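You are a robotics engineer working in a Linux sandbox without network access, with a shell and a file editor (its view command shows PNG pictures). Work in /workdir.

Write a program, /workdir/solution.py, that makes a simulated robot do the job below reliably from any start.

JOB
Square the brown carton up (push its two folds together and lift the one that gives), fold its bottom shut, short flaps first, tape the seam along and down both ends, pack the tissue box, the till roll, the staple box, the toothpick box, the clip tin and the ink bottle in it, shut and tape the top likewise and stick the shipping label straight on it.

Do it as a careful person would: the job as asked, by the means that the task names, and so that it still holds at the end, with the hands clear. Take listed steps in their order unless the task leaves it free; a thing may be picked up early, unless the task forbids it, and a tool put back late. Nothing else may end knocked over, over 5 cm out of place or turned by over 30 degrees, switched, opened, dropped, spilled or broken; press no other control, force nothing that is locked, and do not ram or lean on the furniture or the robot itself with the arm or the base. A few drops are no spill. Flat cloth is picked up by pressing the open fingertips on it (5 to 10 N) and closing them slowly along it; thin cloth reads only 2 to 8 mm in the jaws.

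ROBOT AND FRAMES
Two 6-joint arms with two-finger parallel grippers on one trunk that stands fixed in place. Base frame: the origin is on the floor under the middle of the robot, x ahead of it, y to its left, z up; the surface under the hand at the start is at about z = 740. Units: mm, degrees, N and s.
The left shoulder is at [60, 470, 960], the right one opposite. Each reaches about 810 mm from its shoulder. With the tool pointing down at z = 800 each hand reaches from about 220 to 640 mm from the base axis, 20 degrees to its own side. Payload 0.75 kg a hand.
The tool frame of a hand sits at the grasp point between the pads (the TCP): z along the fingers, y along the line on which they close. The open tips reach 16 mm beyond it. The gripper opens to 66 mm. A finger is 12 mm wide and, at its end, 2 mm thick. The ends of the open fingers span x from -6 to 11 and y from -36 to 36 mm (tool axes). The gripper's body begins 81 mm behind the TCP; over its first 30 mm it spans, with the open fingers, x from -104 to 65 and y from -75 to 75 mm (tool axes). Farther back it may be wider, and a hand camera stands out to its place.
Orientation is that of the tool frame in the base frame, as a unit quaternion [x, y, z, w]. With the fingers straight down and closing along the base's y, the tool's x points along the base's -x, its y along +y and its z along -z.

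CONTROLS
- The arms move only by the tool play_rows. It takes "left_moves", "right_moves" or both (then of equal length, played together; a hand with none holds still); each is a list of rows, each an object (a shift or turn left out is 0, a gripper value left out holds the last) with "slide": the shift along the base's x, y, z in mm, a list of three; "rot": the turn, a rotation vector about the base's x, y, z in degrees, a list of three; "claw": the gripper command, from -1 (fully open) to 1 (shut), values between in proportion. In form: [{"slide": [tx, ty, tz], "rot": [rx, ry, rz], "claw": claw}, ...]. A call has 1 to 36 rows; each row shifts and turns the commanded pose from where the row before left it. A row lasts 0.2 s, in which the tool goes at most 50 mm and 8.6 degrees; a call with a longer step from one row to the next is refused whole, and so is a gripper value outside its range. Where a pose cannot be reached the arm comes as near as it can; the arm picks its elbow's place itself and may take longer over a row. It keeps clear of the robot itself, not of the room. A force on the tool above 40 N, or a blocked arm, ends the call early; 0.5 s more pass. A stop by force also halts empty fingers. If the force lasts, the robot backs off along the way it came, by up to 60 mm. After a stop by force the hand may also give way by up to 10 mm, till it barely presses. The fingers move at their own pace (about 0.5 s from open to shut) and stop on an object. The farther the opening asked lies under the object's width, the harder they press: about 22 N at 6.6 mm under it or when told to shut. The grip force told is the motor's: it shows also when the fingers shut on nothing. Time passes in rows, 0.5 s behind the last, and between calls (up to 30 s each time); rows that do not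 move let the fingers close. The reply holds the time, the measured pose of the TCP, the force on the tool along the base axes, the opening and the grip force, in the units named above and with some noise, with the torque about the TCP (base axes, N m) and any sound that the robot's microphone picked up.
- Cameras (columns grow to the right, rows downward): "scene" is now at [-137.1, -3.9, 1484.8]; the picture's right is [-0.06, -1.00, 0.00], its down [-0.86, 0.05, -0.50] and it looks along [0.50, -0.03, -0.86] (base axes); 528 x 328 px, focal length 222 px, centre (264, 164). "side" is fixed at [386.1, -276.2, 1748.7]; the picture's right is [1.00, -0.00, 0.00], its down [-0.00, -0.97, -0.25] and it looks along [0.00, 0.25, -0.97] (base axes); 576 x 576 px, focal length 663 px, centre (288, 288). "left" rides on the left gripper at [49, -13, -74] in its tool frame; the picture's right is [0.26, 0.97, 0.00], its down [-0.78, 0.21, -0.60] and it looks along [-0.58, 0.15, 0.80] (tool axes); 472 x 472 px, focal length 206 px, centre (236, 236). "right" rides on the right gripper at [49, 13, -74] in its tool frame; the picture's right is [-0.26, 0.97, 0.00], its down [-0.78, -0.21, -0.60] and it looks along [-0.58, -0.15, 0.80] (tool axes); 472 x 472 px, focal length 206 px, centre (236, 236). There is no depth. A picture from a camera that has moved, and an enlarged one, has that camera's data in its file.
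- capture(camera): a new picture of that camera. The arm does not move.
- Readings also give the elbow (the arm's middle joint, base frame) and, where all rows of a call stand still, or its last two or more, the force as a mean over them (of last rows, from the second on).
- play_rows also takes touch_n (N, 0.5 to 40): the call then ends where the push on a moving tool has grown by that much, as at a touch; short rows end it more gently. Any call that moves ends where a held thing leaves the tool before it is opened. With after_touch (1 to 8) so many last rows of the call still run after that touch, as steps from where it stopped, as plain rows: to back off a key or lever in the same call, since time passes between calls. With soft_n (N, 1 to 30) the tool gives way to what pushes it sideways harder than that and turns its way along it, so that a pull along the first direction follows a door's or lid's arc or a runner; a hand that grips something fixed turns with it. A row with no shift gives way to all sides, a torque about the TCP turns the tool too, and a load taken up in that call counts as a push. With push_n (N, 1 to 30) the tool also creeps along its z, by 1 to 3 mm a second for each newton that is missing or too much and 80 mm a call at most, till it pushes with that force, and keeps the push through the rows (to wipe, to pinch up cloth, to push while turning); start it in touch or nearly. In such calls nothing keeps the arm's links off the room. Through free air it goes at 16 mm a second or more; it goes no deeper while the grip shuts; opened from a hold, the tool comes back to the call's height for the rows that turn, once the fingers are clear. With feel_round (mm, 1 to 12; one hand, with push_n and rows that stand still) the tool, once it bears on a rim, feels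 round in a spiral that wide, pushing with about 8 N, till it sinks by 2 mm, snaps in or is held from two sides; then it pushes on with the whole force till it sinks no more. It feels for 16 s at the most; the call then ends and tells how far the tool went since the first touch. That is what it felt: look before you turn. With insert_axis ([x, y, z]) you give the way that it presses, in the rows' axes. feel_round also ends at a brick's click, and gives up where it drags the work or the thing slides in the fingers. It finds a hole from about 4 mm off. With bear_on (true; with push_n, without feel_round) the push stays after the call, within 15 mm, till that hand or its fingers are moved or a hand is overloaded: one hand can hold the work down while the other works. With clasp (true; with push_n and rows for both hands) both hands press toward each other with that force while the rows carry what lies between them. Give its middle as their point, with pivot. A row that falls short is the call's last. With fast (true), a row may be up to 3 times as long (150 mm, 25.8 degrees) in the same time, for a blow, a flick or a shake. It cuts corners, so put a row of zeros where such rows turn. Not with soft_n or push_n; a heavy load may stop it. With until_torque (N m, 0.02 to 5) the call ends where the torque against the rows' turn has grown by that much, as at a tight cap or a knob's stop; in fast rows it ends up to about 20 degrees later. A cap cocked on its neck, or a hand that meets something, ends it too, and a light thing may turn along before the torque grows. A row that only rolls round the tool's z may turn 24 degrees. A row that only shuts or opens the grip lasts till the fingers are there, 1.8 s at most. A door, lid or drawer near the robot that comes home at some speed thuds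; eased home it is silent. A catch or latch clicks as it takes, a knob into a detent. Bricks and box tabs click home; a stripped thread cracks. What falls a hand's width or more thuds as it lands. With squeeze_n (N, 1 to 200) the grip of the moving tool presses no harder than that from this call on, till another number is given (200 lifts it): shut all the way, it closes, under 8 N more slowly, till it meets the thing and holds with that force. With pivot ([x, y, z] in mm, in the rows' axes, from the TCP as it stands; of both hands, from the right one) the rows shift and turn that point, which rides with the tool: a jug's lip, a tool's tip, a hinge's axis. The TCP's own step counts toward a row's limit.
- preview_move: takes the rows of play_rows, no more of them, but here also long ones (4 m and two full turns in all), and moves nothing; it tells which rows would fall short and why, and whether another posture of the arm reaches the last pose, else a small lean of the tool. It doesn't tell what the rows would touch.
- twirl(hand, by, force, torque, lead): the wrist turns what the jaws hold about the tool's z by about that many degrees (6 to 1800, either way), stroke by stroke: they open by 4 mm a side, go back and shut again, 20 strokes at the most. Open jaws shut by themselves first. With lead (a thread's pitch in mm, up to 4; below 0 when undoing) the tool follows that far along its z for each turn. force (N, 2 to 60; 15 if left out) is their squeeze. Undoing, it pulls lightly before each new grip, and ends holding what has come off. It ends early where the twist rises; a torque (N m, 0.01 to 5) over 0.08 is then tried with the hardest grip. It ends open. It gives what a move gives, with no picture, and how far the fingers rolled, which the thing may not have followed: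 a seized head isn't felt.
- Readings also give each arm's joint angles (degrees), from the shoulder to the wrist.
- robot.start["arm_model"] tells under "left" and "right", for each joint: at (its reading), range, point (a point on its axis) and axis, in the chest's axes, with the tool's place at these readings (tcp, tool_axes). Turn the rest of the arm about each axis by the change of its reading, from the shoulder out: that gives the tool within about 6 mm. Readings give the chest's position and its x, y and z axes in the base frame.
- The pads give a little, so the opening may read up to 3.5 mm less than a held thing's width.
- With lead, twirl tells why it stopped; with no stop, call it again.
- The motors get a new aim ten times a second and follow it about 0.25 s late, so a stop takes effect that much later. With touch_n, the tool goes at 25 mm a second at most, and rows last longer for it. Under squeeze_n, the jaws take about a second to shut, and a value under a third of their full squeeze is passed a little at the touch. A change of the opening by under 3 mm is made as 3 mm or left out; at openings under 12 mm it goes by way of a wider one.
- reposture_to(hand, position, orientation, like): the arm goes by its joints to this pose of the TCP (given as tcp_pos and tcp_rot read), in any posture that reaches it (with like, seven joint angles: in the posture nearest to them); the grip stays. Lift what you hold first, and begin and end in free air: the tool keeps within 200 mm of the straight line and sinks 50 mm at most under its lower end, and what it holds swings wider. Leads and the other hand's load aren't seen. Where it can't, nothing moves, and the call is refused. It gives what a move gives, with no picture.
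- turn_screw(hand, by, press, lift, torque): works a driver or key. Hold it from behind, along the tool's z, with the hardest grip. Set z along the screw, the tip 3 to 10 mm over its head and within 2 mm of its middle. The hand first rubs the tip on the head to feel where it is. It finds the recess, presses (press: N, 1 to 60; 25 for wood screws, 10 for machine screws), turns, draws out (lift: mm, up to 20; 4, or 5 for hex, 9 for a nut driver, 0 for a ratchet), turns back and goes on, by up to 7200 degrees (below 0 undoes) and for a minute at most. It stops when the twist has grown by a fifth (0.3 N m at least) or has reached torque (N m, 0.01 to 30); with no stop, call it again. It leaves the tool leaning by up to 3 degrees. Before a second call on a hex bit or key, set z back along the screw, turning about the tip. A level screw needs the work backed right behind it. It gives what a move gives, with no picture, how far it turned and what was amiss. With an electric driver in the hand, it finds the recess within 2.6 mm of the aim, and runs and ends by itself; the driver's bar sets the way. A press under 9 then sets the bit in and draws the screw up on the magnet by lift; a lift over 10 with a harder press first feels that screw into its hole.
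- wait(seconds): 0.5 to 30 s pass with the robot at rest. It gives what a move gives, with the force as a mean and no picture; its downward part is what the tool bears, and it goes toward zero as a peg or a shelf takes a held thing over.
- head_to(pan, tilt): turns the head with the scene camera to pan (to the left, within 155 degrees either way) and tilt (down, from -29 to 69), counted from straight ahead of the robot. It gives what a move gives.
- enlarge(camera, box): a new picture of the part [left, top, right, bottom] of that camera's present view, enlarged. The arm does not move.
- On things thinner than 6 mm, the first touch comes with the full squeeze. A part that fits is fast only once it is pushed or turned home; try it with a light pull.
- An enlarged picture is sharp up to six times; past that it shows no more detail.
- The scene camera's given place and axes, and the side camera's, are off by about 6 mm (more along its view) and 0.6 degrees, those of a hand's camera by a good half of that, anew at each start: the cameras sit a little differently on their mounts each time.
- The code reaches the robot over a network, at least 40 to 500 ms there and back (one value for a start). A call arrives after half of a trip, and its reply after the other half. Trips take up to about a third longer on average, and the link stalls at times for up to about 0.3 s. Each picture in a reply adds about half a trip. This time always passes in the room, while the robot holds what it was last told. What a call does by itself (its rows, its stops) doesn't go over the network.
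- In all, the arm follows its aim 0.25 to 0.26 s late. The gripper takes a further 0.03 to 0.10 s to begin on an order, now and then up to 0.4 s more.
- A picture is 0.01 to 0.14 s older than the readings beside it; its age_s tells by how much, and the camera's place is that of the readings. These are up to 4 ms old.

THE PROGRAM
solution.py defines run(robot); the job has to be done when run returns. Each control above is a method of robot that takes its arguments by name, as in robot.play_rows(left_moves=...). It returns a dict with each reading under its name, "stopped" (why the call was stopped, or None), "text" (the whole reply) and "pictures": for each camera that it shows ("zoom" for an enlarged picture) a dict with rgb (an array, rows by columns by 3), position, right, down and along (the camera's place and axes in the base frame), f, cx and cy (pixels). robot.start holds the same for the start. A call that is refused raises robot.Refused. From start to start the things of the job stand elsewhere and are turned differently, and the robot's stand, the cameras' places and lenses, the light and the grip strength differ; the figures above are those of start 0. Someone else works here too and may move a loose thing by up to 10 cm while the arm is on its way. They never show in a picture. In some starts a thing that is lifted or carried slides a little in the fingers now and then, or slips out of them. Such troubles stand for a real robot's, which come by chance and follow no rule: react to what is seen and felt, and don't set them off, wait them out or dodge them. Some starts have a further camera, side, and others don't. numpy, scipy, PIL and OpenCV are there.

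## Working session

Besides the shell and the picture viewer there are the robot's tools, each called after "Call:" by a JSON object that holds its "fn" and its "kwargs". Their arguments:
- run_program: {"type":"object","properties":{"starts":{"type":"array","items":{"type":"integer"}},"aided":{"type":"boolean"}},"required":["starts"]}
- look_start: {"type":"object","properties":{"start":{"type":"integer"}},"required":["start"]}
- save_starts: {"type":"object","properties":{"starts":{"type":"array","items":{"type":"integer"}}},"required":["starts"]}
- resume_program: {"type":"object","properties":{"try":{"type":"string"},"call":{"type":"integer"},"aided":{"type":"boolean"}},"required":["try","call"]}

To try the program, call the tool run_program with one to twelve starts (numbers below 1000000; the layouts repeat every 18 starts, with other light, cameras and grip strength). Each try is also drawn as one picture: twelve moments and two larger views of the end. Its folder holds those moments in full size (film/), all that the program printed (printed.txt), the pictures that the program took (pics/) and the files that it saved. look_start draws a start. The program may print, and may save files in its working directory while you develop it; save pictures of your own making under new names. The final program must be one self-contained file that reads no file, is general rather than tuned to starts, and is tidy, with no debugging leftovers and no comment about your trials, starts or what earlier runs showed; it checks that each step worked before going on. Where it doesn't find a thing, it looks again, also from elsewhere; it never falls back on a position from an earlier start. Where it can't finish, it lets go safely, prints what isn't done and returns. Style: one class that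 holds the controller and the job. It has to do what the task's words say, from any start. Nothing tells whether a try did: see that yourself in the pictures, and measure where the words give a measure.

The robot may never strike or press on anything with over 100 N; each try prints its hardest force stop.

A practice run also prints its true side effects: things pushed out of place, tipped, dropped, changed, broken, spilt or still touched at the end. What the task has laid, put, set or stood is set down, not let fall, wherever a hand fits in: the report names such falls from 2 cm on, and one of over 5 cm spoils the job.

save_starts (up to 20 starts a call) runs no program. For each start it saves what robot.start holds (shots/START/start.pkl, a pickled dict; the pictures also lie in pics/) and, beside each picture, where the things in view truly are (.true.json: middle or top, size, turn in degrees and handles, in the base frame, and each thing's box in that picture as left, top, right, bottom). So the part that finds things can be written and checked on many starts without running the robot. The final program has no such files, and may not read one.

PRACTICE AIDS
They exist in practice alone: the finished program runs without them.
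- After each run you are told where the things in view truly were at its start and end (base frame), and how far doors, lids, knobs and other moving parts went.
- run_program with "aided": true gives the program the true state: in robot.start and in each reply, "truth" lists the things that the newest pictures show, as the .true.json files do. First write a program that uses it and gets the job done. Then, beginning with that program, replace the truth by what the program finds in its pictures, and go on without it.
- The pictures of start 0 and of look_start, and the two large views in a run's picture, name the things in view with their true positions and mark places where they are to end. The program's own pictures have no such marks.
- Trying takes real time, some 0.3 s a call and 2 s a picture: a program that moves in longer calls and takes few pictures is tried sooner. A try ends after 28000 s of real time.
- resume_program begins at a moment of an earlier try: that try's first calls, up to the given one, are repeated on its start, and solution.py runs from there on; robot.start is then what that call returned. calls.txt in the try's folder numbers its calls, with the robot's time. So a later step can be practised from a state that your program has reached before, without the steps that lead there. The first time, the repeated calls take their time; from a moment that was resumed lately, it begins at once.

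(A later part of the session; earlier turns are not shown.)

```bash
cd /workdir && cat src/3_motion.py src/4_look.py
```

```text
class Packer:
    """The controller and the job."""

    def __init__(self, robot):
        self.robot = robot
        self.last = robot.start
        self.zero = {h: np.zeros(6) for h in HANDS}
        self.foot = {h: np.eye(3) for h in HANDS}
        self.held = {h: np.zeros((0, 4)) for h in HANDS}
        self.things = {"table": [standing(700, 0, 0, (1100, 3000, 100), TABLE - 100)],
                       "trunk": [standing(-110, 0, 0, (600, 1240, 93)), standing(-150, 0, 0, (160, 200, 900))]}
        self.point = {h: vec(0, 0, TIP) for h in HANDS}
        self.load = {h: (np.zeros(3), np.zeros(3)) for h in HANDS}
        self.aim, self.goal, self.posture, self.lag, self.trim, self.push = {}, {}, {}, {}, {}, {}
        self.mount = {"scene": np.zeros(6)}
        for h in HANDS:
            self.resync(h)
            (p, R), camera = self.pose(h), view_of(robot.start["pictures"][h])
            self.mount[h] = np.r_[(camera.p - p) @ R, turn_of(R.T @ camera.R)]

    # ---- motion ----

    def call(self, name, **args):
        reply = getattr(self.robot, name)(**args)
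        if "left_tcp_pos" in reply:
            self.last = reply
        return reply

    def forward(self, h, q):
        return chain(h, q, self.foot[h])[2:]

    def inverse(self, h, p, R, near=None):
        return inverse(h, p, R, near, self.foot[h])

    def joints(self, h):
        """The true posture: the readings put right by the calibration."""
        coarse = np.delete(vec(*self.last[h + "_joint angles"]), 2)
        R = Rotation.from_quat(self.last[h + "_tcp_rot"]).as_matrix()
        fine = inverse(h, vec(*self.last[h + "_tcp_pos"]), R, coarse)
        return (coarse if fine is None or np.abs(fine - coarse).max() > 2 else fine) + self.zero[h]

    def pose(self, h):
        return self.forward(h, self.joints(h))

    def tip(self, h):
        p, R = self.pose(h)
        return p + R @ self.point[h]

    def force(self, h):
        return np.array(self.last[h + "_wrist_force"], float)

    def opening(self, h):
        return float(self.last[h + "_opening"])

    def resync(self, h):
        """Take the arm's command to be where it stands."""
        q = self.joints(h)
        self.posture[h], self.goal[h] = q, self.forward(h, q)
        self.lag[h], self.trim[h], self.push[h] = np.zeros(6), np.zeros(6), np.zeros(3)
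        self.aim[h] = chain(h, q - self.zero[h] - sag(h, q))[2:]

    def row_to(self, h, q):
        """The step of the command that brings the arm to a true posture."""
        self.lag[h] = np.clip(self.lag[h] + 1.5 * (q - self.posture[h]), -JOINT_FRICTION, JOINT_FRICTION)
        self.posture[h] = q
        lead = self.lag[h] + self.trim[h] + wind_up(h, q, self.push[h], self.point[h]) + wind_up(h, q, *self.load[h])
        p, R = chain(h, q - self.zero[h] - sag(h, q) + lead)[2:]
        slide, rot = p - self.aim[h][0], turn_of(R @ self.aim[h][1].T)
        k = min(1.0, 49.5 / max(norm(slide), 1e-9), 8.5 / max(norm(rot), 1e-9))
        self.aim[h] = (self.aim[h][0] + k * slide, turn(k * rot) @ self.aim[h][1])
        return {"slide": (k * slide).tolist(), "rot": (k * rot).tolist()}

    def play(self, postures, jaws=None, hold=0, **options):
        """Runs through lists of postures, one a row; tells why it was stopped, if it was."""
        count = len(next(iter(postures.values())))
        postures = {h: list(qs) + [qs[-1]] * hold for h, qs in postures.items()}
        for first in range(0, count + hold, 36):
            rows = {h: [self.row_to(h, q) for q in qs[first:first + 36]] for h, qs in postures.items()}
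            for h, opening in (jaws or {}).items():
                rows[h][0]["claw"] = 1 - 2 * min(opening, 66) / 66
            reply = self.call("play_rows", **{h + "_moves": r for h, r in rows.items()}, **options)
            if reply["stopped"]:
                for h in postures:
                    self.resync(h)
                return reply["stopped"]
        for h in postures:
            self.goal[h] = self.forward(h, self.posture[h])
        return None

    def trace(self, paths, step=25.0, swing=6.0):
        """Postures along straight lines through lists of tool poses."""
        at = {h: self.goal[h] for h in paths}
        out = {h: [self.posture[h]] for h in paths}
        for poses in zip(*paths.values()):
            legs = {h: (p - at[h][0], turn_of(R @ at[h][1].T)) for h, (p, R) in zip(paths, poses)}
            n = math.ceil(max(1e-3, *(max(norm(d) / step, norm(r) / swing) for d, r in legs.values())))
            for h, (d, r) in legs.items():
                for k in range(1, n + 1):
                    q = self.inverse(h, at[h][0] + d * k / n, turn(r * k / n) @ at[h][1], out[h][-1])
                    if margin(q) < -1:
                        raise Trouble(f"the {h} arm does not reach {np.round(at[h][0] + d * k / n)}")
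                    out[h].append(q)
            at = dict(zip(paths, poses))
        return {h: qs[1:] for h, qs in out.items()}

    def follow(self, paths, step=25.0, swing=6.0, **options):
        return self.play(self.trace(paths, step, swing), **options)

    def move(self, h, p=None, R=None, opening=None, **options):
        pose = (self.goal[h][0] if p is None else p, self.goal[h][1] if R is None else R)
        return self.follow({h: [pose]}, jaws=None if opening is None else {h: opening}, **options)

    def shift(self, h, d, **options):
        return self.move(h, self.goal[h][0] + d, **options)

    def stay(self, *hands, hold=1):
        return self.play({h: [self.posture[h]] for h in hands}, hold=hold)

    def ease(self, *hands):
        """From their next move on, these hands (or both) push no more."""
        for h in hands or HANDS:
            self.push[h] = np.zeros(3)

    def grip(self, h, opening, **options):
        """Sets the jaws to an opening in mm."""
        self.play({h: [self.posture[h]]}, jaws={h: opening}, hold=2, **options)
        return self.opening(h)

    def settle(self, *hands, within=1.5, tries=3):
        """In free air, corrects the command till the tool stands at its goal."""
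        for _ in range(tries):
            off = [h for h in hands if norm(self.pose(h)[0] - self.goal[h][0]) > within]
            if not off:
                break
            for h in off:
                miss = self.posture[h] - self.joints(h)
                lag = np.where(np.abs(miss) > 0.12, 0.8 * np.sign(miss) * JOINT_FRICTION, self.lag[h])
                self.trim[h] = np.clip(self.trim[h] + 0.8 * miss, -6, 6)
                self.lag[h] = lag
            self.play({h: [self.posture[h]] for h in off})

    def touch_down(self, *hands, most=16):
        """Lowers hands in small steps till they bear on something."""
        for _ in range(most // 2):
            was = {h: self.tip(h)[2] for h in hands}
            self.follow({h: [moved(self.goal[h], -2 * Z)] for h in hands})
            for h in was:
                if was[h] - self.tip(h)[2] < 0.5 and self.pose(h)[0][2] - self.goal[h][0][2] > 2:
                    self.goal[h] = moved(self.goal[h], Z * (self.pose(h)[0] - self.goal[h][0]))
                    self.posture[h] = self.inverse(h, *self.goal[h], self.posture[h])
                    hands = [other for other in hands if other != h]
            if not hands:
                return True
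        return False

    def swing_to(self, targets, **options):
        """Takes arms through free air to postures, by their joints."""
        n = 1
        for h, q in targets.items():
            way = [self.forward(h, self.posture[h] + (q - self.posture[h]) * k / 8) for k in range(9)]
            for (p0, R0), (p1, R1) in zip(way, way[1:]):
                n = max(n, math.ceil(8 * max(norm(p1 - p0) / 40, norm(turn_of(R1 @ R0.T)) / 7.5)))
        return self.play({h: [self.posture[h] + (q - self.posture[h]) * k / n for k in range(1, n + 1)]
                          for h, q in targets.items()}, **options)

    # ---- planning ----

    def balls(self, h, q=None, opening=None):
        tool = np.vstack([hand_balls(h, self.opening(h) if opening is None else opening), self.held[h]])
        return arm_balls(h, self.posture[h] if q is None else q, self.foot[h], tool)

    def room(self, h, postures, opening=None, touching=(), others=None):
        """The least clearance of an arm in each posture. Fingers and what they hold may be touching some things."""
        tool = np.vstack([hand_balls(h, self.opening(h) if opening is None else opening), self.held[h]])
        balls = np.array([arm_balls(h, q, self.foot[h], tool) for q in postures])
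        flat = balls.reshape(-1, 4)
        gap = gaps(flat, [b for name, bs in self.things.items() if name not in touching for b in bs])
        arms = [self.balls(HANDS[h == "left"], q) for q in others or [None]]
        gap = np.minimum(gap.reshape(len(postures), -1).min(1), [apart(a, b) - 12 for a, b in zip(balls, cycle(arms))])
        touched = [b for name in touching for b in self.things.get(name, [])]
        if touched:
            body = np.delete(balls, np.r_[:FINGER_BALLS, len(tool) - len(self.held[h]):len(tool)], 1)
            gap = np.minimum(gap, gaps(body.reshape(-1, 4), touched).reshape(len(postures), -1).min(1))
        return gap

    def rate(self, h, ways, want=20.0, least=0.0, **where):
        """Of ways, each (cost, poses, key), the whole cost and the key of the cheapest that is in reach and clear."""
        rated = []
        for cost, poses, key in ways:
            qs = [None]
            for pose in poses:
                qs.append(self.inverse(h, *pose, qs[-1]))
                if slack(qs[-1]) < 2:
                    break
            else:
                tight = max(0, 20 - min(map(slack, qs[1:])))
                rated.append((cost + tight ** 2 / 12 + np.abs(qs[1] - self.posture[h]).max() / 60, qs[1:], key))
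        best = (np.inf, None)
        for cost, qs, key in sorted(rated, key=lambda way: way[0]):
            if cost > best[0]:
                break
            room = self.room(h, qs, **where).min()
            cost += 60 * (max(0, want - room) / (want - least)) ** 2
            if room > least and cost < best[0]:
                best = (cost, key)
        return best

    def choose(self, h, what, ways, **how):
        cost, key = self.rate(h, ways, **how)
        if cost == np.inf:
            raise Trouble(f"the {h} hand finds no way to {what}")
        return key

    def route(self, h, q):
        """Postures by which an arm gets to q clear of everything."""
        def lifted(q):
            p, R = self.forward(h, q)
            home = unit((shoulder(h) - p) * (1, 1, 0))
            shifts = [-R[:, 2] * 60] + [Z * a + home * b for a, b in ((60, 20), (130, 60), (70, 130), (220, 140))]
            return [[]] + [[c] for c in (self.inverse(h, p + d, R, q) for d in shifts) if slack(c) > 0]

        start = self.posture[h]
        ends = self.room(h, [start, q])
        routes = [[start] + a + via + b + [q] for via in ([], [PARK]) for a in lifted(start) for b in lifted(q)]
        best = (np.inf, None)
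        for way in sorted(routes, key=lambda w: sum(norm((a - b)[:5] * (3, 3, 2, 1, 1)) for a, b in zip(w, w[1:]))):
            qs = np.vstack([np.linspace(a, b, 2 + int(np.abs((a - b) * (9, 9, 8, 3, 3, 2)).max() / 20))
                            for a, b in zip(way, way[1:])])
            gone = np.r_[0, np.cumsum(np.linalg.norm(np.diff([self.forward(h, c)[0] for c in qs], axis=0), axis=1))]
            need = np.minimum(25, np.minimum(ends[0] + gone / 6, ends[1] + (gone[-1] - gone) / 6) - 3)
            lack = (need - self.room(h, qs)).max()
            if lack <= 0:
                return way[1:]
            best = min(best, (lack, way), key=lambda c: c[0])
        if best[0] > 15:
            raise Trouble(f"the {h} arm finds no clear way")
        return best[1][1:]

    def go(self, h, pose, opening=None):
        """Takes an arm through free air to a tool pose or a posture."""
        q = self.inverse(h, *pose) if len(pose) == 2 else pose
        if margin(q) < 0:
            raise Trouble(f"the {h} arm does not reach {np.round(pose[0])}")
        for via in self.route(h, q):
            if self.swing_to({h: via}, jaws=None if opening is None or via is not q else {h: opening}):
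                raise Trouble(f"the {h} arm was stopped on its way")

    def park(self, *hands):
        for h in hands:
            if np.abs(self.posture[h] - PARK).max() > 1:
                self.go(h, PARK)

    # ---- looking ----

    def mounted(self, camera, view, q=None):
        """A view with its camera's place put right by the calibration."""
        if camera == "scene":
            return nudged(view, self.mount[camera])
        p, R = self.forward(camera, self.joints(camera) if q is None else q)
        return view._replace(p=p + R @ self.mount[camera][:3], R=R @ turn(self.mount[camera][3:]))

    def see(self, camera):
        return self.mounted(camera, view_of(self.call("capture", camera=camera)["pictures"][camera]))

    def zoom(self, middle, reach):
        """An enlarged view from the head that shows so many mm above and below a point."""
        wide = nudged(self.wide, self.mount["scene"])
        size = 2 * wide.centre + 1
        half = size * min(0.5, wide.f * reach / ((middle - wide.p) @ wide.R[:, 2]) / size[1])
        at = np.clip(project(wide, middle), half, size - half)
        reply = self.call("enlarge", camera="scene", box=[int(round(c)) for c in (*(at - half), *(at + half))])
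        return self.mounted("scene", view_of(reply["pictures"]["zoom"]))

    def eye_pose(self, h, eye, target, roll):
        """The tool pose in which the hand's camera sees a target from a place, clear of the fingers."""
        R = axes(target - eye, Rz(roll)[:, 0]) @ Rx(-12) @ turn(self.mount[h][3:]).T
        return eye - R @ self.mount[h][:3], R

    def spot_carton(self):
        """Finds the flat carton from the head: its place and an enlarged view of it."""
        for pan, tilt in ((-10, 50), (-25, 45), (5, 45)):
            self.call("head_to", pan=pan, tilt=tilt)
            self.wide = view_of(self.call("capture", camera="scene")["pictures"]["scene"])
            place = find_flat_carton(self.mounted("scene", self.wide))
            if place is not None:
                return place, self.zoom(vec(*place[:2], TABLE) + Rz(place[2])[:, 0] * SHORT, 190)
        raise Trouble("the flat carton is not to be seen")

    def calibrate(self):
        """Finds the errors of the joints' readings and the cameras' mounts from views of the flat carton."""
        place, view = self.spot_carton()
        middle = vec(*place[:2], TABLE) + Rz(place[2])[:, 0] * SHORT
        self.things["sheet"] = [standing(middle[0] + 330, middle[1], 0, (200, 600, 400))]
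        self.things["unseen"] = [standing(600, 0, 0, (900, 2000, 110))]
        sightings = [("scene", None, view, register(view, place))]
        dice = np.random.default_rng(1)
        for h in HANDS:
            postures = []
            for _ in range(3000):
                eye = middle + dice.uniform((-200, -50, 230), (30, 300, 380)) * (1, -side(h), 1)
                q = self.inverse(h, *self.eye_pose(h, eye, middle, dice.uniform(-180, 180)))
                if slack(q) > 12 and abs(q[3]) < 85 and abs(q[5]) < 130 and q[2] < 140 and self.room(h, [q])[0] > 30:
                    postures.append(q)
            if len(postures) < 10:
                raise Trouble(f"the {h} hand cannot look at the carton")
            spread, picked = np.array(postures) * (2, 1.5, 1, 1, 1.5, 0.5), [0]
            while len(picked) < 10:
                picked.append(cdist(spread, spread[picked]).min(1).argmax())
            for q in sorted((postures[k] for k in picked), key=lambda q: q[5]):
                self.go(h, q)
                view = self.see(h)
                sightings.append((h, self.joints(h) - self.zero[h], view, register(view, place)))
            self.park(h)
        del self.things["unseen"]
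        self.adjust(place, [s for s in sightings if s[3]])

    def adjust(self, place, sightings):
        """Fits the calibration and the carton's place to the poses from which the cameras saw it."""
        if any(sum(s[0] == c for s in sightings) < n for c, n in (("scene", 1), ("left", 5), ("right", 5))):
            raise Trouble("the cameras do not show the flat carton well enough")
        given, pivot = dict(self.mount), vec(*place[:2], TABLE)
        play = {c: np.diag(vec(0.7, 0.7, 0.7, 0.2, 0.2, 0.2) ** 2) * (c != "scene") for c in given}
        weights = [np.linalg.cholesky(np.linalg.inv(spread + play[c])).T for c, _, _, (_, spread) in sightings]
        usual = np.r_[[50] * 3, [5] * 3, [0.5] * 3, ([1.2, 1, 1, 2.5, 2, 2.5] + [3] * 3 + [0.3] * 5) * 2]

        def misses(x):
            self.mount["scene"] = x[3:9]
            for h, own in zip(HANDS, x[9:].reshape(2, -1)):
                self.zero[h], self.mount[h] = own[:6], given[h] + own[6:12]
                self.foot[h] = turn([own[12] + 0.45 * side(h), own[13] + 0.2, 0])
            out = [x / usual]
            for weight, (camera, q, view, (seen, _)) in zip(weights, sightings):
                view = self.mounted(camera, view, None if q is None else q + self.zero[camera])
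                p, R = pivot + vec(*x[:2], 0) + Rz(x[2]) @ (seen.p - pivot), Rz(x[2]) @ seen.R
                out.append(weight @ np.r_[view.p - p, turn_of(view.R @ R.T)])
            return np.concatenate(out)

        x = least_squares(misses, np.zeros(37), loss="soft_l1", f_scale=2).x
        misses(x)
        self.flat = place + x[:3]
        for h in HANDS:
            aim = self.aim[h]
            self.resync(h)
            self.aim[h] = aim
```

```bash
cd /workdir && cat src/5_square.py src/6_fold.py
```

```text
    # ---- squaring the carton up ----

    def others(self, *but):
        return [b for name, bs in self.things.items() if name not in ("table", "carton") + but for b in bs]

    def floor_room(self, points, place, *but):
        """The least level distance from some points, given in the axes of a place, to what stands on the table."""
        balls = carried(np.column_stack([points, np.zeros((len(points), 2))]), vec(*place[:2], TABLE), Rz(place[2]))
        return gaps(balls, [(R, middle, half + 500 * Z) for R, middle, half in self.others(*but)]).min()

    def lying_place(self, step, least, most, ahead=0):
        """The place, within some shifts of the lying carton, at which the hands fit best for a step of squaring up."""
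        reach = LONG + 2 * SHORT * cos(step[0])
        rim = border((LONG + reach) / 2, 130) + ((reach - LONG) / 2, 0)
        hands = np.vstack([carried(hand_balls(h, 24), *pose) for h, pose in at_folds(np.zeros(3), *step[:4], 4).items()])

        def cost(place):
            nearest = min(place[0] + Rz(place[2])[0, :2] @ p for p in ((-LONG, -40), (LONG, -60), (reach, -40)))
            tight = min(slack(self.inverse(h, *pose)) for h, pose in at_folds(place, *step[:4]).items())
            if nearest < self.edge or tight < 4:
                return np.inf
            rub = min(self.floor_room(rim, self.flat + (place - self.flat) * k) + 3 - (6 + step[0] / 6) * k ** 4
                      for k in np.linspace(0.2, 1, 5))
            room = gaps(carried(hands, vec(*place[:2], 0), Rz(place[2])), self.others()).min()
            return (max(0, 18 + step[0] / 6 - room) ** 2 + 3 * min(0, rub) ** 2 + max(0, 12 - tight) ** 2
                    + norm((place - self.flat) * (1, 1, 4)) / 10 + (max(0, ahead - place[0]) / 2) ** 2)

        dice = np.random.default_rng(2)
        best = (cost(self.flat) - 25, self.flat)
        for k in range(2500):
            shift = dice.uniform(least, most) if k < 1800 else best[1] - self.flat + dice.normal(0, (10, 4, 1.5))
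            place = self.flat + np.clip(shift, least, most)
            best = min(best, (cost(place), place), key=lambda c: c[0])
        if not np.isfinite(best[0]):
            raise Trouble("there is no place at which both hands reach the carton's folds")
        return best[1]

    def sliding(self, h, place, spots):
        """Tool poses that keep a fingertip on a spot of the flat carton while it slides to a place."""
        ways = []
        for spot, tilt, aside in product(spots, (10, 25, 38, 50), range(-60, 61, 15)):
            on = [vec(*p[:2], TABLE + 8) + Rz(p[2]) @ vec(*spot, 0) for p in np.linspace(self.flat, place, 5)]
            C = Rz(heading(on[0] - shoulder(h)) + aside)
            poses = [tip_at(p, leaning(C[:, 0], tilt, C[:, 1]), HEEL) for p in on]
            ways.append((tilt / 10 + abs(aside) / 20 - spot[1] / 40, poses, poses))
        return self.choose(h, "the flat carton", ways, least=6, opening=8, touching=("table", "carton"))

    def slide_flat(self, place):
        """Presses the fingertips on the flat carton and draws it to a place; it takes both hands to turn it."""
        try:
            paths = {"left": self.sliding("left", place, [(-65, 0), (-80, -105), (-40, -105)])}
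        except Trouble:
            paths = {}
            place = self.flat + 0.7 * (place - self.flat + (Rz(place[2]) - Rz(self.flat[2]))[:, 0] * SHORT) * (1, 1, 0)
        paths["right"] = self.sliding("right", place, [(90, 0), (90, -40)])
        for h in paths:
            self.go(h, moved(paths[h][0], 40 * Z), 8)
        self.follow({h: paths[h][:1] for h in paths}, step=10)
        for h in paths:
            self.push[h] = unit(paths[h][-1][0] - paths[h][0][0] - Z) * 2 - Z * 7
        self.stay(*paths)
        self.follow(paths, step=10, hold=1)
        self.ease()
        self.follow({h: [moved(paths[h][-1], 60 * Z)] for h in paths})
        self.flat = place

    def squeeze(self, place, corner, lift, left_tilt, right_tilt, force):
        """Pushes the folds together till the carton's corner has that angle."""
        u = Rz(place[2])[:, 0]
        self.push = {"left": u * min(force, 12) - Z * (3 + force / 2) * (lift == 0), "right": -u * force}
        poses = at_folds(place, corner, lift, left_tilt, right_tilt)
        self.follow({h: [poses[h]] for h in HANDS}, step=4 if corner < 20 else 7)

    def span(self):
        return norm(self.tip("right") - self.tip("left"))

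    def prise_open(self, higher):
        """Pushes the flat carton's folds together and lifts the right one; tells whether the carton gave."""
        u = Rz(self.flat[2])[:, 0]
        beside = at_folds(self.flat, *SQUARING[0][:4], off=6)
        self.point = {h: TOE for h in HANDS}
        for h in HANDS:
            self.go(h, moved(beside[h], 70 * Z), 24)
        self.follow({h: [moved(beside[h], 16 * Z)] for h in HANDS}, step=15)
        self.settle(*HANDS)
        self.follow({"left": [moved(beside["left"], 4 * Z)], "right": [beside["right"]]}, step=5)
        self.touch_down(*HANDS)
        self.shift("right", Z * higher)
        self.settle("right", within=0.8)
        self.shift("right", -u * 16, step=4)
        self.push = {"left": u * 4 - Z * 6, "right": -u * 4}
        self.stay(*HANDS)
        flat, start = self.span(), dict(self.goal)
        self.flat[:2] += (u * ((self.tip("left") - vec(*self.flat[:2], 0)) @ u + LONG + 1))[:2]
        if abs(flat - 370) < 12:
            self.push = {"left": u * 10 - Z * 8, "right": -u * 10}
            self.stay(*HANDS)
            for step in SQUARING[1:5]:
                self.squeeze(self.flat, *step)
            if 12 < flat - self.span() < 36:
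                return True
            self.follow({h: [start[h]] for h in HANDS}, step=8)
        self.ease()
        self.follow({h: [moved(beside[h], 4 * Z), moved(beside[h], 90 * Z)] for h in HANDS}, step=15)
        return False

    def overbend(self):
        """Squeezes the opened carton past square and lets it spring back."""
        u, end = Rz(self.flat[2])[:, 0], self.lying_place(EASING[-1], (-30, -80, 0), (80, 0, 0), ahead=400)
        for step in SQUARING[5:]:
            self.flat = self.flat - u * 6 * (step[0] > 100)
            self.squeeze(self.flat, *step)
        for step, place in zip(EASING, np.linspace(self.flat, end, len(EASING))):
            self.squeeze(place, *step)
        self.follow({"left": [moved(self.goal["left"], 10 * Z - 14 * u)], "right": [moved(self.goal["right"], 60 * u)]}, step=7)
        self.shift("left", 110 * Z - 30 * u)
        self.things["carton"] = panels(lying(*end, 78))
        self.park(*HANDS)
        self.box = lying(*end, 78)

    def stand_up(self, spot):
        """Takes the open carton by a long flap and stands it at a place."""
        box, ways = self.box, []
        high = HINGE[FRONT] + (BOARD / 2 if min(box.lower) > 80 else FLAP)
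        start, lies = vec(*box.middle[:2], heading(box.R[:, 0])), box.R[2, 2] < 0.7
        spot[2] = start[2] + wrap(spot[2] - start[2], 180)
        boxes = []
        for roll, part in STANDING:
            x, y, yaw = start + (spot - start) * part
            boxes.append(box._replace(middle=vec(x, y, box.middle[2]), R=Rz(yaw)))
            if lies:
                boxes[-1] = Box(vec(x, y, TABLE + 82 * cos(roll) + high * sin(roll)), Rz(yaw) @ Rx(90 - roll),
                                box.corner, (roll / 5 - 18,) * 4, box.lower)
        for along, slant, flip in product((-40, 0, 40), range(-48, 49, 8), (1, -1)):
            poses = [pinching(step, BACK, along, 48, slant, flip) for step in boxes]
            poses = [backed(poses[0], 50)] + poses + [backed(poses[-1], 60)]
            ways.append((abs(along) / 8 + abs(slant) / 16, poses, poses))
        poses = self.choose("right", "a flap of the carton", ways, opening=60, touching=("carton",))
        self.go("right", poses[0], 60)
        self.settle("right", within=3)
        self.move("right", *poses[1], step=12)
        if self.grip("right", 0) > 0.8:
            self.follow({"right": poses[2:-1]}, step=15, hold=1)
            self.box = boxes[-1]
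        self.grip("right", 36)
        self.move("right", *backed(self.goal["right"], 60), step=15)
        self.things["carton"] = panels(self.box)

    def work_place(self, best=(385, -168)):
        """The free place for the standing carton that is nearest to the one at which the hands work best."""
        rated = []
        for x, y in product(range(320, 520, 5), range(-420, -80, 5)):
            room = self.floor_room(border(108, 83), (x, y, -95))
            rated.append((abs(x - best[0]) + abs(y - best[1]) + 30 * max(0, 35 - room) + 3 * max(0, self.edge + 115 - x), x, y))
        return vec(*min(rated)[1:], -95)

    def square_up(self):
        for higher in (0.5, 2, 0, 3, 1, 2, 0, 4):
            for _ in range(3):
                self.find_flat()
                place = self.lying_place(SQUARING[0], (-220, -80, -15), (40, 80, 35))
                if norm((place - self.flat) * (1, 1, 3)) < 9:
                    break
                self.slide_flat(place)
            else:
                self.find_flat()
            if self.prise_open(higher):
                self.overbend()
                self.find_box()
                return self.stand_up(self.work_place())
        raise Trouble("the flat carton does not give")

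    # ---- folding the flaps ----

    def on_top(self, along, across, up=0.0):
        """A point counted from the middle of the carton's shut top."""
        return self.box.middle + self.box.R @ vec(along, across, HINGE[FRONT] + BOARD + up)

    def behind_flap(self, k, along, out, fold):
        p, F = on_flap(self.box, k, along, out, fold)
        return p - 3 * F[:, 1]

    def expect(self, *upper):
        self.box = self.box._replace(upper=upper)
        self.things["carton"] = panels(self.box)

    def bend(self, k, folds, place=None, down=0.0):
        """Pinches a flap, slides the carton by it to a place and leads the flap through some folds."""
        box, ways = self.box, []
        if place is not None:
            box = box._replace(middle=vec(*place[:2], box.middle[2]), R=Rz(place[2]), corner=90.0)
        for along, slant, flip in product((-20, 0, 20), range(-40, 41, 8), (1, -1)):
            poses = [pinching(self.box, k, along, out, slant, flip) for out in (95, 55)]
            poses += [pinching(box, k, along, 55, slant, flip, fold) for fold in folds]
            poses.append(pinching(box, k, along, 95, slant, flip, folds[-1]))
            ways.append((abs(along) / 10 + abs(slant) / 8, poses, poses))
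        poses = self.choose("right", "a flap", ways, opening=8, touching=("carton",), least=-6)
        self.go("right", poses[0], 36)
        self.settle("right", within=3)
        self.move("right", *poses[1], step=15)
        way_out = poses[0]
        if self.grip("right", 0) > 0.8:
            way_out = poses[-1]
            self.push["right"] = down * (0.25 * panels(box)[3 * k][0][:, 1] - Z)
            self.follow({"right": poses[2:-1]}, step=10)
            self.box = box._replace(upper=tuple(np.where(np.arange(4) == k, folds[-1], box.upper)))
        self.ease()
        self.grip("right", 24)
        self.move("right", *way_out, step=15)
        self.find_box()

    def crease(self, k):
        """Bends a short flap in between the long ones, which holds the carton square."""
        self.bend(k, (15, 35, 56, 28), self.work_place())

    def fold_short_flaps(self):
        """Each hand folds a short flap; the right hand's open jaws then hold both down."""
        (u, v, _), now = self.box.R.T, self.box.upper
        self.point = {h: vec(0, 0, TIP) for h in HANDS}
        self.box = self.box._replace(corner=90.0)
        self.expect(now[FRONT], 106, now[BACK], 106)
        right = [tip_at(self.behind_flap(RIGHT, 0, 58 + fold / 8, fold), axes(-Z, -u), (0, -34, TIP))
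                 for fold in (now[RIGHT] - 14, *np.maximum(now[RIGHT], (30, 55, 64, 72, 78, 92, 104)))]
        ways = []
        for tilt, off, flip in product((35, 40, 45, 50), (0, 10, 20), (1, -1)):
            poses = [tip_at(self.behind_flap(LEFT, 0, 60 - fold / 5.5, fold), Rz(off) @ leaning(u, tilt, flip * v))
                     for fold in (now[LEFT] - 14, *np.maximum(now[LEFT], (30, 58, 80, 95, 106, 106, 106)))]
            ways.append((tilt / 3 + off / 3, poses, poses))
        left = self.choose("left", "the left short flap", ways, opening=16, touching=("carton",), least=-3,
                           others=[self.inverse("right", *pose) for pose in right])
        self.expect(*now)
        self.go("right", moved(right[0], 50 * Z), 66)
        self.go("left", backed(left[0], 30), 16)
        self.follow({"left": left[:1], "right": right[:1]}, step=15)
        self.settle(*HANDS, within=2.5)
        self.follow({"left": left[1:], "right": right[1:]}, step=8)
        self.expect(now[FRONT], 104, now[BACK], 104)
        self.shift("left", 60 * Z - 70 * u, step=15)

    def fold_long_flaps(self):
        """The left hand bends the near flap over the short ones; the right hand folds the far one and presses both down."""
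        (u, v, _), now = self.box.R.T, self.box.upper
        self.expect(90, 90, now[BACK], 90)
        ways = []
        for slant, along, flip in product((54, 58, 62, 66, 70), (-55, -65), (1, -1)):
            poses = [pinching(self.box, FRONT, along, 55, slant, flip, fold) for fold in (now[FRONT], 15, 30, 45, 58)]
            ways.append((abs(slant - 58) / 3, poses, poses))
        left = self.choose("left", "the near long flap", ways, opening=4, touching=("carton",), least=-3)
        self.expect(*now)
        self.go("left", moved(left[0], 45 * Z - 20 * u), 30)
        self.settle("left", within=2.5)
        self.move("left", *left[0], step=12)
        self.grip("left", 0)
        self.push["left"] = -7 * Z
        self.follow({"left": left[1:]}, step=8)
        self.expect(58, 88, now[BACK], 88)
        self.shift("right", 125 * Z + 15 * u)
        R = leaning(-u, 20, v)
        right = [tip_at(self.behind_flap(BACK, -60, 68, fold), R, (0, 34, TIP)) for fold in (now[BACK] - 14, 10, 30, 50, 66)]
        self.follow({"right": [moved(right[0], 40 * Z), right[0]]})
        self.push["left"] = 2 * v - 7 * Z
        self.follow({"left": left[-1:] * 4, "right": right[1:]}, step=8)
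        self.ease()
        self.grip("left", 16)
        self.move("left", *backed(left[-1], 80), step=15)
        self.push["right"] = -12 * Z
        self.move("right", *tip_at(self.on_top(70, 0, 2), R), step=8)
        self.expect(90, 90, 90, 90)
```

```bash
cd /workdir && cat src/7_tape.py src/8_pack.py
```

```text
    # ---- taping ----

    def taping(self, along, up, lean, across=0.0):
        """The gun's pose with its roller at a place by the seam and its handle leaning ahead."""
        u, v, _ = self.box.R.T
        R = axes(v, Z * sin(lean) - u * cos(lean))
        return self.on_top(along, across, up) - R @ ROLLER, R

    def gun_angle(self, guns):
        """The angle of the fingers to the gun's handle at which the hand reaches all along the seam."""
        ways = [(-angle / 4, [holding_gun(*gun, angle) for gun in guns], angle) for angle in range(-60, -19, 5)]
        return self.choose("right", "the start of the seam", ways, touching=("carton",), others=[PARK], opening=22)

    def hold_seam(self, places, beside):
        """The left hand presses both long flaps down, clear of some postures of the right arm."""
        (u, v, _), ways = self.box.R.T, []
        for along, off, tilt, flip in product(places, range(0, 71, 10), (45, 50, 55, 60), (1, -1)):
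            pose = tip_at(self.on_top(along, 0), Rz(off) @ leaning(u, tilt, flip * v), (6 * flip, 0, TIP))
            ways.append((off / 10 + tilt / 5, [pose] * len(beside), pose))
        pose = self.choose("left", "the seam", ways, least=-8, opening=66, touching=("carton",), others=beside)
        self.go("left", moved(pose, 30 * Z), 66)
        self.settle("left", within=3)
        self.move("left", *moved(pose, 2 * Z), step=8)
        self.push["left"] = -13 * Z
        self.stay("left")

    def leave_seam(self, h):
        self.ease(h)
        self.move(h, *backed(moved(self.goal[h], 25 * Z), 30))

    def raising(self, place, tilts, *grasp):
        """The tool poses that hold the lying gun by its handle and raise it on its nose."""
        p, R = vec(*place[:2], TABLE + 37), Rz(place[2])
        return [holding_gun(p + R @ (NOSE - Ry(rise) @ NOSE), R @ Ry(rise), 90 - rise - tilt, *grasp)
                for rise, tilt in zip(range(0, 61, 10), np.linspace(*tilts, 7))]

    def hang_gun(self, angle):
        """Tilts the hand and slackens the grip, so that the gun swings down to an angle to the fingers."""
        tilt, ways = 7 * np.sign(self.grasp[0] - angle) - angle, []
        for x, spin in product((400, 440, 480), (0, 20, 40)):
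            pose = vec(x, np.clip(self.gun[1], -560, -440), 1070), Rz(spin) @ leaning(X, tilt, Y)
            ways.append((spin / 10 + norm(pose[0] - self.goal["right"][0]) / 20, [pose], pose))
        self.move("right", *self.choose("right", "hang the gun", ways, touching=("table", "tape gun board")), step=15, swing=3)
        for force in (7, 200):
            self.play({"right": [self.posture["right"]]}, jaws={"right": 0}, hold=5, squeeze_n=force)
        self.carry_gun((angle, *self.grasp[1:]))
        self.find_grasp()

    def take_gun(self, angle):
        ways = []
        for tilts in product((0, 10, 20), (15, 30)):
            poses = self.raising(self.gun, tilts)
            poses.append(moved(poses[-1], (-30, 0, 70)))
            ways.append((sum(tilts) / 5, poses, poses))
        poses = self.choose("right", "the tape gun", ways, opening=60, touching=("gun", "table", "tape gun board"))
        self.go("right", backed(poses[0], 50), 60)
        self.settle("right", within=3)
        self.move("right", *poses[0], step=12)
        self.settle("right")
        if not 17 < self.grip("right", 0) < 26:
            return False
        del self.things["gun"]
        self.carry_gun((15, 0, 0))
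        self.follow({"right": poses[1:]}, step=14)
        self.hang_gun(angle)
        return True

    def put_gun_back(self):
        self.hang_gun(10)
        poses = self.raising(self.gun_home, (0, 20), *self.grasp[1:])[::-1]
        self.move("right", *moved(poses[0], 25 * Z), step=15, swing=3)
        self.settle("right", within=3)
        self.held["right"], self.load["right"], self.point["right"] = np.zeros((0, 4)), np.zeros((2, 3)), vec(0, 0, TIP)
        self.follow({"right": poses}, step=10, swing=3, hold=1)
        self.settle("right")
        self.grip("right", 60)
        self.move("right", *backed(poses[-1], 70), step=15)
        self.gun = self.gun_home
        self.find_gun()

    def carry_gun(self, grasp):
        p, R = holding_gun(np.zeros(3), np.eye(3), *grasp)
        self.held["right"], self.point["right"] = carried(GUN_BALLS, -p @ R, R.T), (ROLLER - p) @ R
        self.load["right"], self.grasp = (GUN_WEIGHT * Z, (GUN_MIDDLE - p) @ R), grasp

    def roll(self, along, up, lean, ahead, down):
        """Rolls the gun to a place and steers it back to its track; tells how far it is off, in the carton's axes."""
        push, (p, G) = vec(ahead, 0, -down), self.taping(along, up, lean)
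        self.push["right"] = self.box.R @ push
        twist = np.cross(ROLLER - GRIP, self.push["right"] @ G) + np.cross(GUN_MIDDLE - GRIP, GUN_WEIGHT * G[2])
        tcp, R = holding_gun(p, G, *self.grasp, 1 + twist[2] / 400)
        self.point["right"] = (p + G @ ROLLER - tcp) @ R
        if self.move("right", tcp + self.box.R @ (self.felt + self.steer), R, step=5, swing=1.2):
            raise Trouble("the tape gun was stopped")
        off = (self.tip("right") - self.on_top(along, 0, up)) @ self.box.R - self.felt
        self.steer = np.clip(self.steer - 0.6 * off * (push == 0), -15, 15)
        return off

    def start_tape(self):
        """Rolls the tape up the left end and onto the seam, feeling for the wall and its upper edge."""
        way = [holding_gun(*self.taping(*step), *self.grasp) for step in PASSING]
        self.go("right", way[0])
        self.settle("right", within=2)
        self.follow({"right": way[1:4]}, step=18)
        self.settle("right", within=2)
        self.follow({"right": way[4:]}, step=18)
        self.settle("right", within=1)
        self.felt, self.steer = np.zeros(3), np.zeros(3)
        for step in UP_THE_END:
            self.felt[0] += self.roll(*step)[0]
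        self.felt[0] = np.clip(self.felt[0], -5, 5)
        for step in OVER_THE_EDGE:
            self.roll(*step)
        for step in ONTO_THE_SEAM:
            self.felt[2] += self.roll(*step)[2]
        if self.felt[2] < -12:
            raise Trouble("the gun's roller is not on the seam")

    def tape_seam(self):
        self.start_tape()
        self.ease("left")
        self.follow({"left": [moved(self.goal["left"], self.box.R @ by) for by in ((0, -15, 45), (0, -100, 45), (-220, -100, 45))]})
        for step in ALONG_THE_SEAM:
            self.felt[2] += self.roll(*step)[2]
        self.hold_seam((-70,), [self.posture["right"]])
        self.end_tape()

    def end_tape(self):
        """Rolls the tape down the right end and cuts it."""
        for step in TO_THE_EDGE:
            self.felt[2] += np.clip(self.roll(*step)[2], -4, 4)
        for step in ROUND_THE_EDGE:
            self.roll(*step)
        for step in DOWN_THE_END:
            self.felt[0] += np.clip(self.roll(*step)[0], -6, 6)
        for lean in (65, 52, 45, 38, 31, 25):
            self.roll(*DOWN_THE_END[-1][:2], lean, -3, 0)
            if "snap" in str(self.last.get("heard")):
                break
        self.ease("right")
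        self.follow({"right": [moved(self.goal["right"], self.box.R @ by) for by in ((35, 0, 10), (80, 0, 60))]})

    def get_ready(self):
        guns = [self.taping(*step) for step in PASSING] + [self.taping(*step[:3]) for step in UP_THE_END + ONTO_THE_SEAM]
        angle = self.gun_angle(guns)
        self.things["taping"] = [block for gun in guns for block in gun_blocks(*gun)]
        self.hold_seam(range(-20, 21, 10), [self.posture["right"]] + [self.inverse("right", *holding_gun(*g, angle)) for g in guns])
        del self.things["taping"]
        self.leave_seam("right")
        return angle

    # ---- turning the carton over and packing it ----

    def lay_down(self):
        """Clasps the carton's ends and rolls it onto its back wall; the left fingertips are the pivot."""
        box, frames, paths = self.box, [], {}
        for roll, lift in ((0, 0), (0, 18), *((roll, 22) for roll in range(15, 91, 15)), (90, 0)):
            middle = box.middle + np.maximum(0, (420, self.gun[1] + 322, 0) - box.middle) * roll / 90
            frames.append((vec(*middle[:2], TABLE + 131 * cos(roll) + 84 * sin(roll) + lift), box.R @ Rx(-roll)))
        for h, opening, rolls in (("left", 0, (0, -20)), ("right", 48, (-6, 4))):
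            out, ways = side(h) * X, []
            for roll, lean in product(rolls, (78, 84)):
                R = Rx(roll) @ leaning(-out, lean, -side(h) * Y)
                poses = [tip_at(middle + B @ (out * (LONG + BOARD + 1) + (0, -45, 10)), (B if opening else box.R) @ R)
                         for middle, B in frames]
                poses = [backed(poses[0], 20), *poses, backed(poses[-1], 20)]
                ways.append((-lean, poses, poses))
            del self.things["carton"]
            paths[h] = self.choose(h, "clasp the carton", ways, opening=opening)
            self.expect(*box.upper)
            self.go(h, paths[h][0], opening)
        self.settle(*HANDS, within=2)
        self.follow({h: paths[h][1:2] for h in HANDS}, step=6)
        self.push = {h: -side(h) * box.R[:, 0] * 8 for h in HANDS}
        self.stay(*HANDS)
        self.follow({h: paths[h][2:-1] for h in HANDS}, step=10, swing=4, hold=1)
        self.ease()
        self.follow({h: paths[h][-1:] for h in HANDS}, step=8)
        self.box = Box(frames[-1][0], box.R @ Rx(90), lower=(90,) * 4)
        self.expect(0, 0, 0, 0)
        self.park(*HANDS)

    def grasps(self, name, place, slew=0):
        """A thing's place with each yaw at which the jaws can take it, or slew it round a little, and the cost of that."""
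        if is_round(name):
            return [(0, place + (0, 0, spin, 0)) for spin in range(0, 360, 20)]
        return [(abs(off) * 2, place + (0, 0, spin + off, 0)) for spin in (0, 180) for off in {-slew, 0, slew}]

    def carry(self, h, name, ends, tilts, rise, slew=0):
        """Takes one of the goods to one of some places, each (cost, place); tells whether it got there."""
        good, jaws = GOODS[name], min(66, GOODS[name].width + 18)
        shape, ways = self.things.pop(name), []
        where = dict(want=12, opening=good.width + 10, touching=("table", "goods board"))
        for tilt in tilts:
            takes = [(cost, [take, moved(take, 85 * Z)], (place, take))
                     for cost, place in self.grasps(name, self.goods[name], slew) for take in [taking(name, *place, tilt)]]
            puts = [(cost, [moved(put, rise), put], (place, put)) for cost, place in ends for put in [taking(name, *place, tilt)]]
            (a, take), (b, put) = self.rate(h, takes, **where), self.rate(h, puts, **where)
            ways.append((a + b + abs(tilt) / 5, take, put))
        self.things[name] = shape
        cost, *way = min(ways, key=lambda way: way[0])
        if cost == np.inf:
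            raise Trouble(f"the {h} hand finds no way to carry the {name}")
        (start, take), (end, put) = way
        self.go(h, moved(take, 60 * Z), jaws)
        self.move(h, *moved(take, 26 * Z), step=15)
        self.settle(h)
        self.move(h, *take, step=9)
        self.settle(h, within=2.5)
        arrived = abs(self.grip(h, 0, squeeze_n=10) + 1 - good.width) < 5
        if arrived:
            del self.things[name]
            self.held[h] = carried(good_balls(name, *start), -take[0] @ take[1], take[1].T)
            self.move(h, *moved(take, 85 * Z), step=15)
            self.go(h, moved(put, rise))
            self.settle(h, within=3)
            self.move(h, *moved(put, 22 * Z), step=15)
            self.settle(h)
            self.move(h, *put, step=6)
            self.goods[name], self.things[name], self.held[h] = end, good_blocks(name, *end), np.zeros((0, 4))
        self.grip(h, good.width + 9 if arrived else jaws, squeeze_n=200)
        self.shift(h, rise if arrived else 60 * Z, step=15)
        return arrived

    def pass_on(self, name):
        """The left hand sets one of the goods down beside the carton, where the right hand reaches it."""
        good, spots = GOODS[name], []
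        for along, across in product(range(-170, -261, -15), range(-150, 61, 30)):
            x, y, _ = self.on_top(along, across)
            if x > self.edge + 60 and self.floor_room([(0, 0)], (x, y, 0), name) > good.size[0] / 2 + 15:
                for yaw in range(0, 360, 20):
                    qs = [self.inverse("right", *taking(name, x, y, yaw, TABLE + up, good.tilt)) for up in (0, 85)]
                    if min(map(slack, qs)) > 4:
                        room = self.room("right", qs, 66, ("table", name)).min()
                        spots.append((max(0, 25 - room) ** 2 / 5 + max(0, 20 - slack(qs[0])), vec(x, y, yaw, TABLE)))
        if is_round(name):
            spots = {tuple(spot[:2]): (cost, spot) for cost, spot in sorted(spots, key=lambda c: -c[0])}.values()
        ends = [(cost, end) for cost, spot in spots if cost < 80 for _, end in self.grasps(name, spot)]
        return self.carry("left", name, ends, (-25, -12, 0, 15, 30, 42), 70 * Z, 14)

    def stow(self, name):
        along, across, yaw, foot = GOODS[name].berth
        berth = vec(*self.on_top(along, across)[:2], heading(self.box.R[:, 0]) + yaw, TABLE + 7.5 + foot)
        return self.carry("right", name, [(0, berth)], [GOODS[name].tilt], self.box.R @ (0, -8, 200 - foot))

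    def pack(self):
        for name in GOODS:
            self.find_good(name)
            self.pass_on(name)
            self.park("left")
            self.find_good(name)
            self.find_box()
            self.stow(name)
            self.park("right")
```

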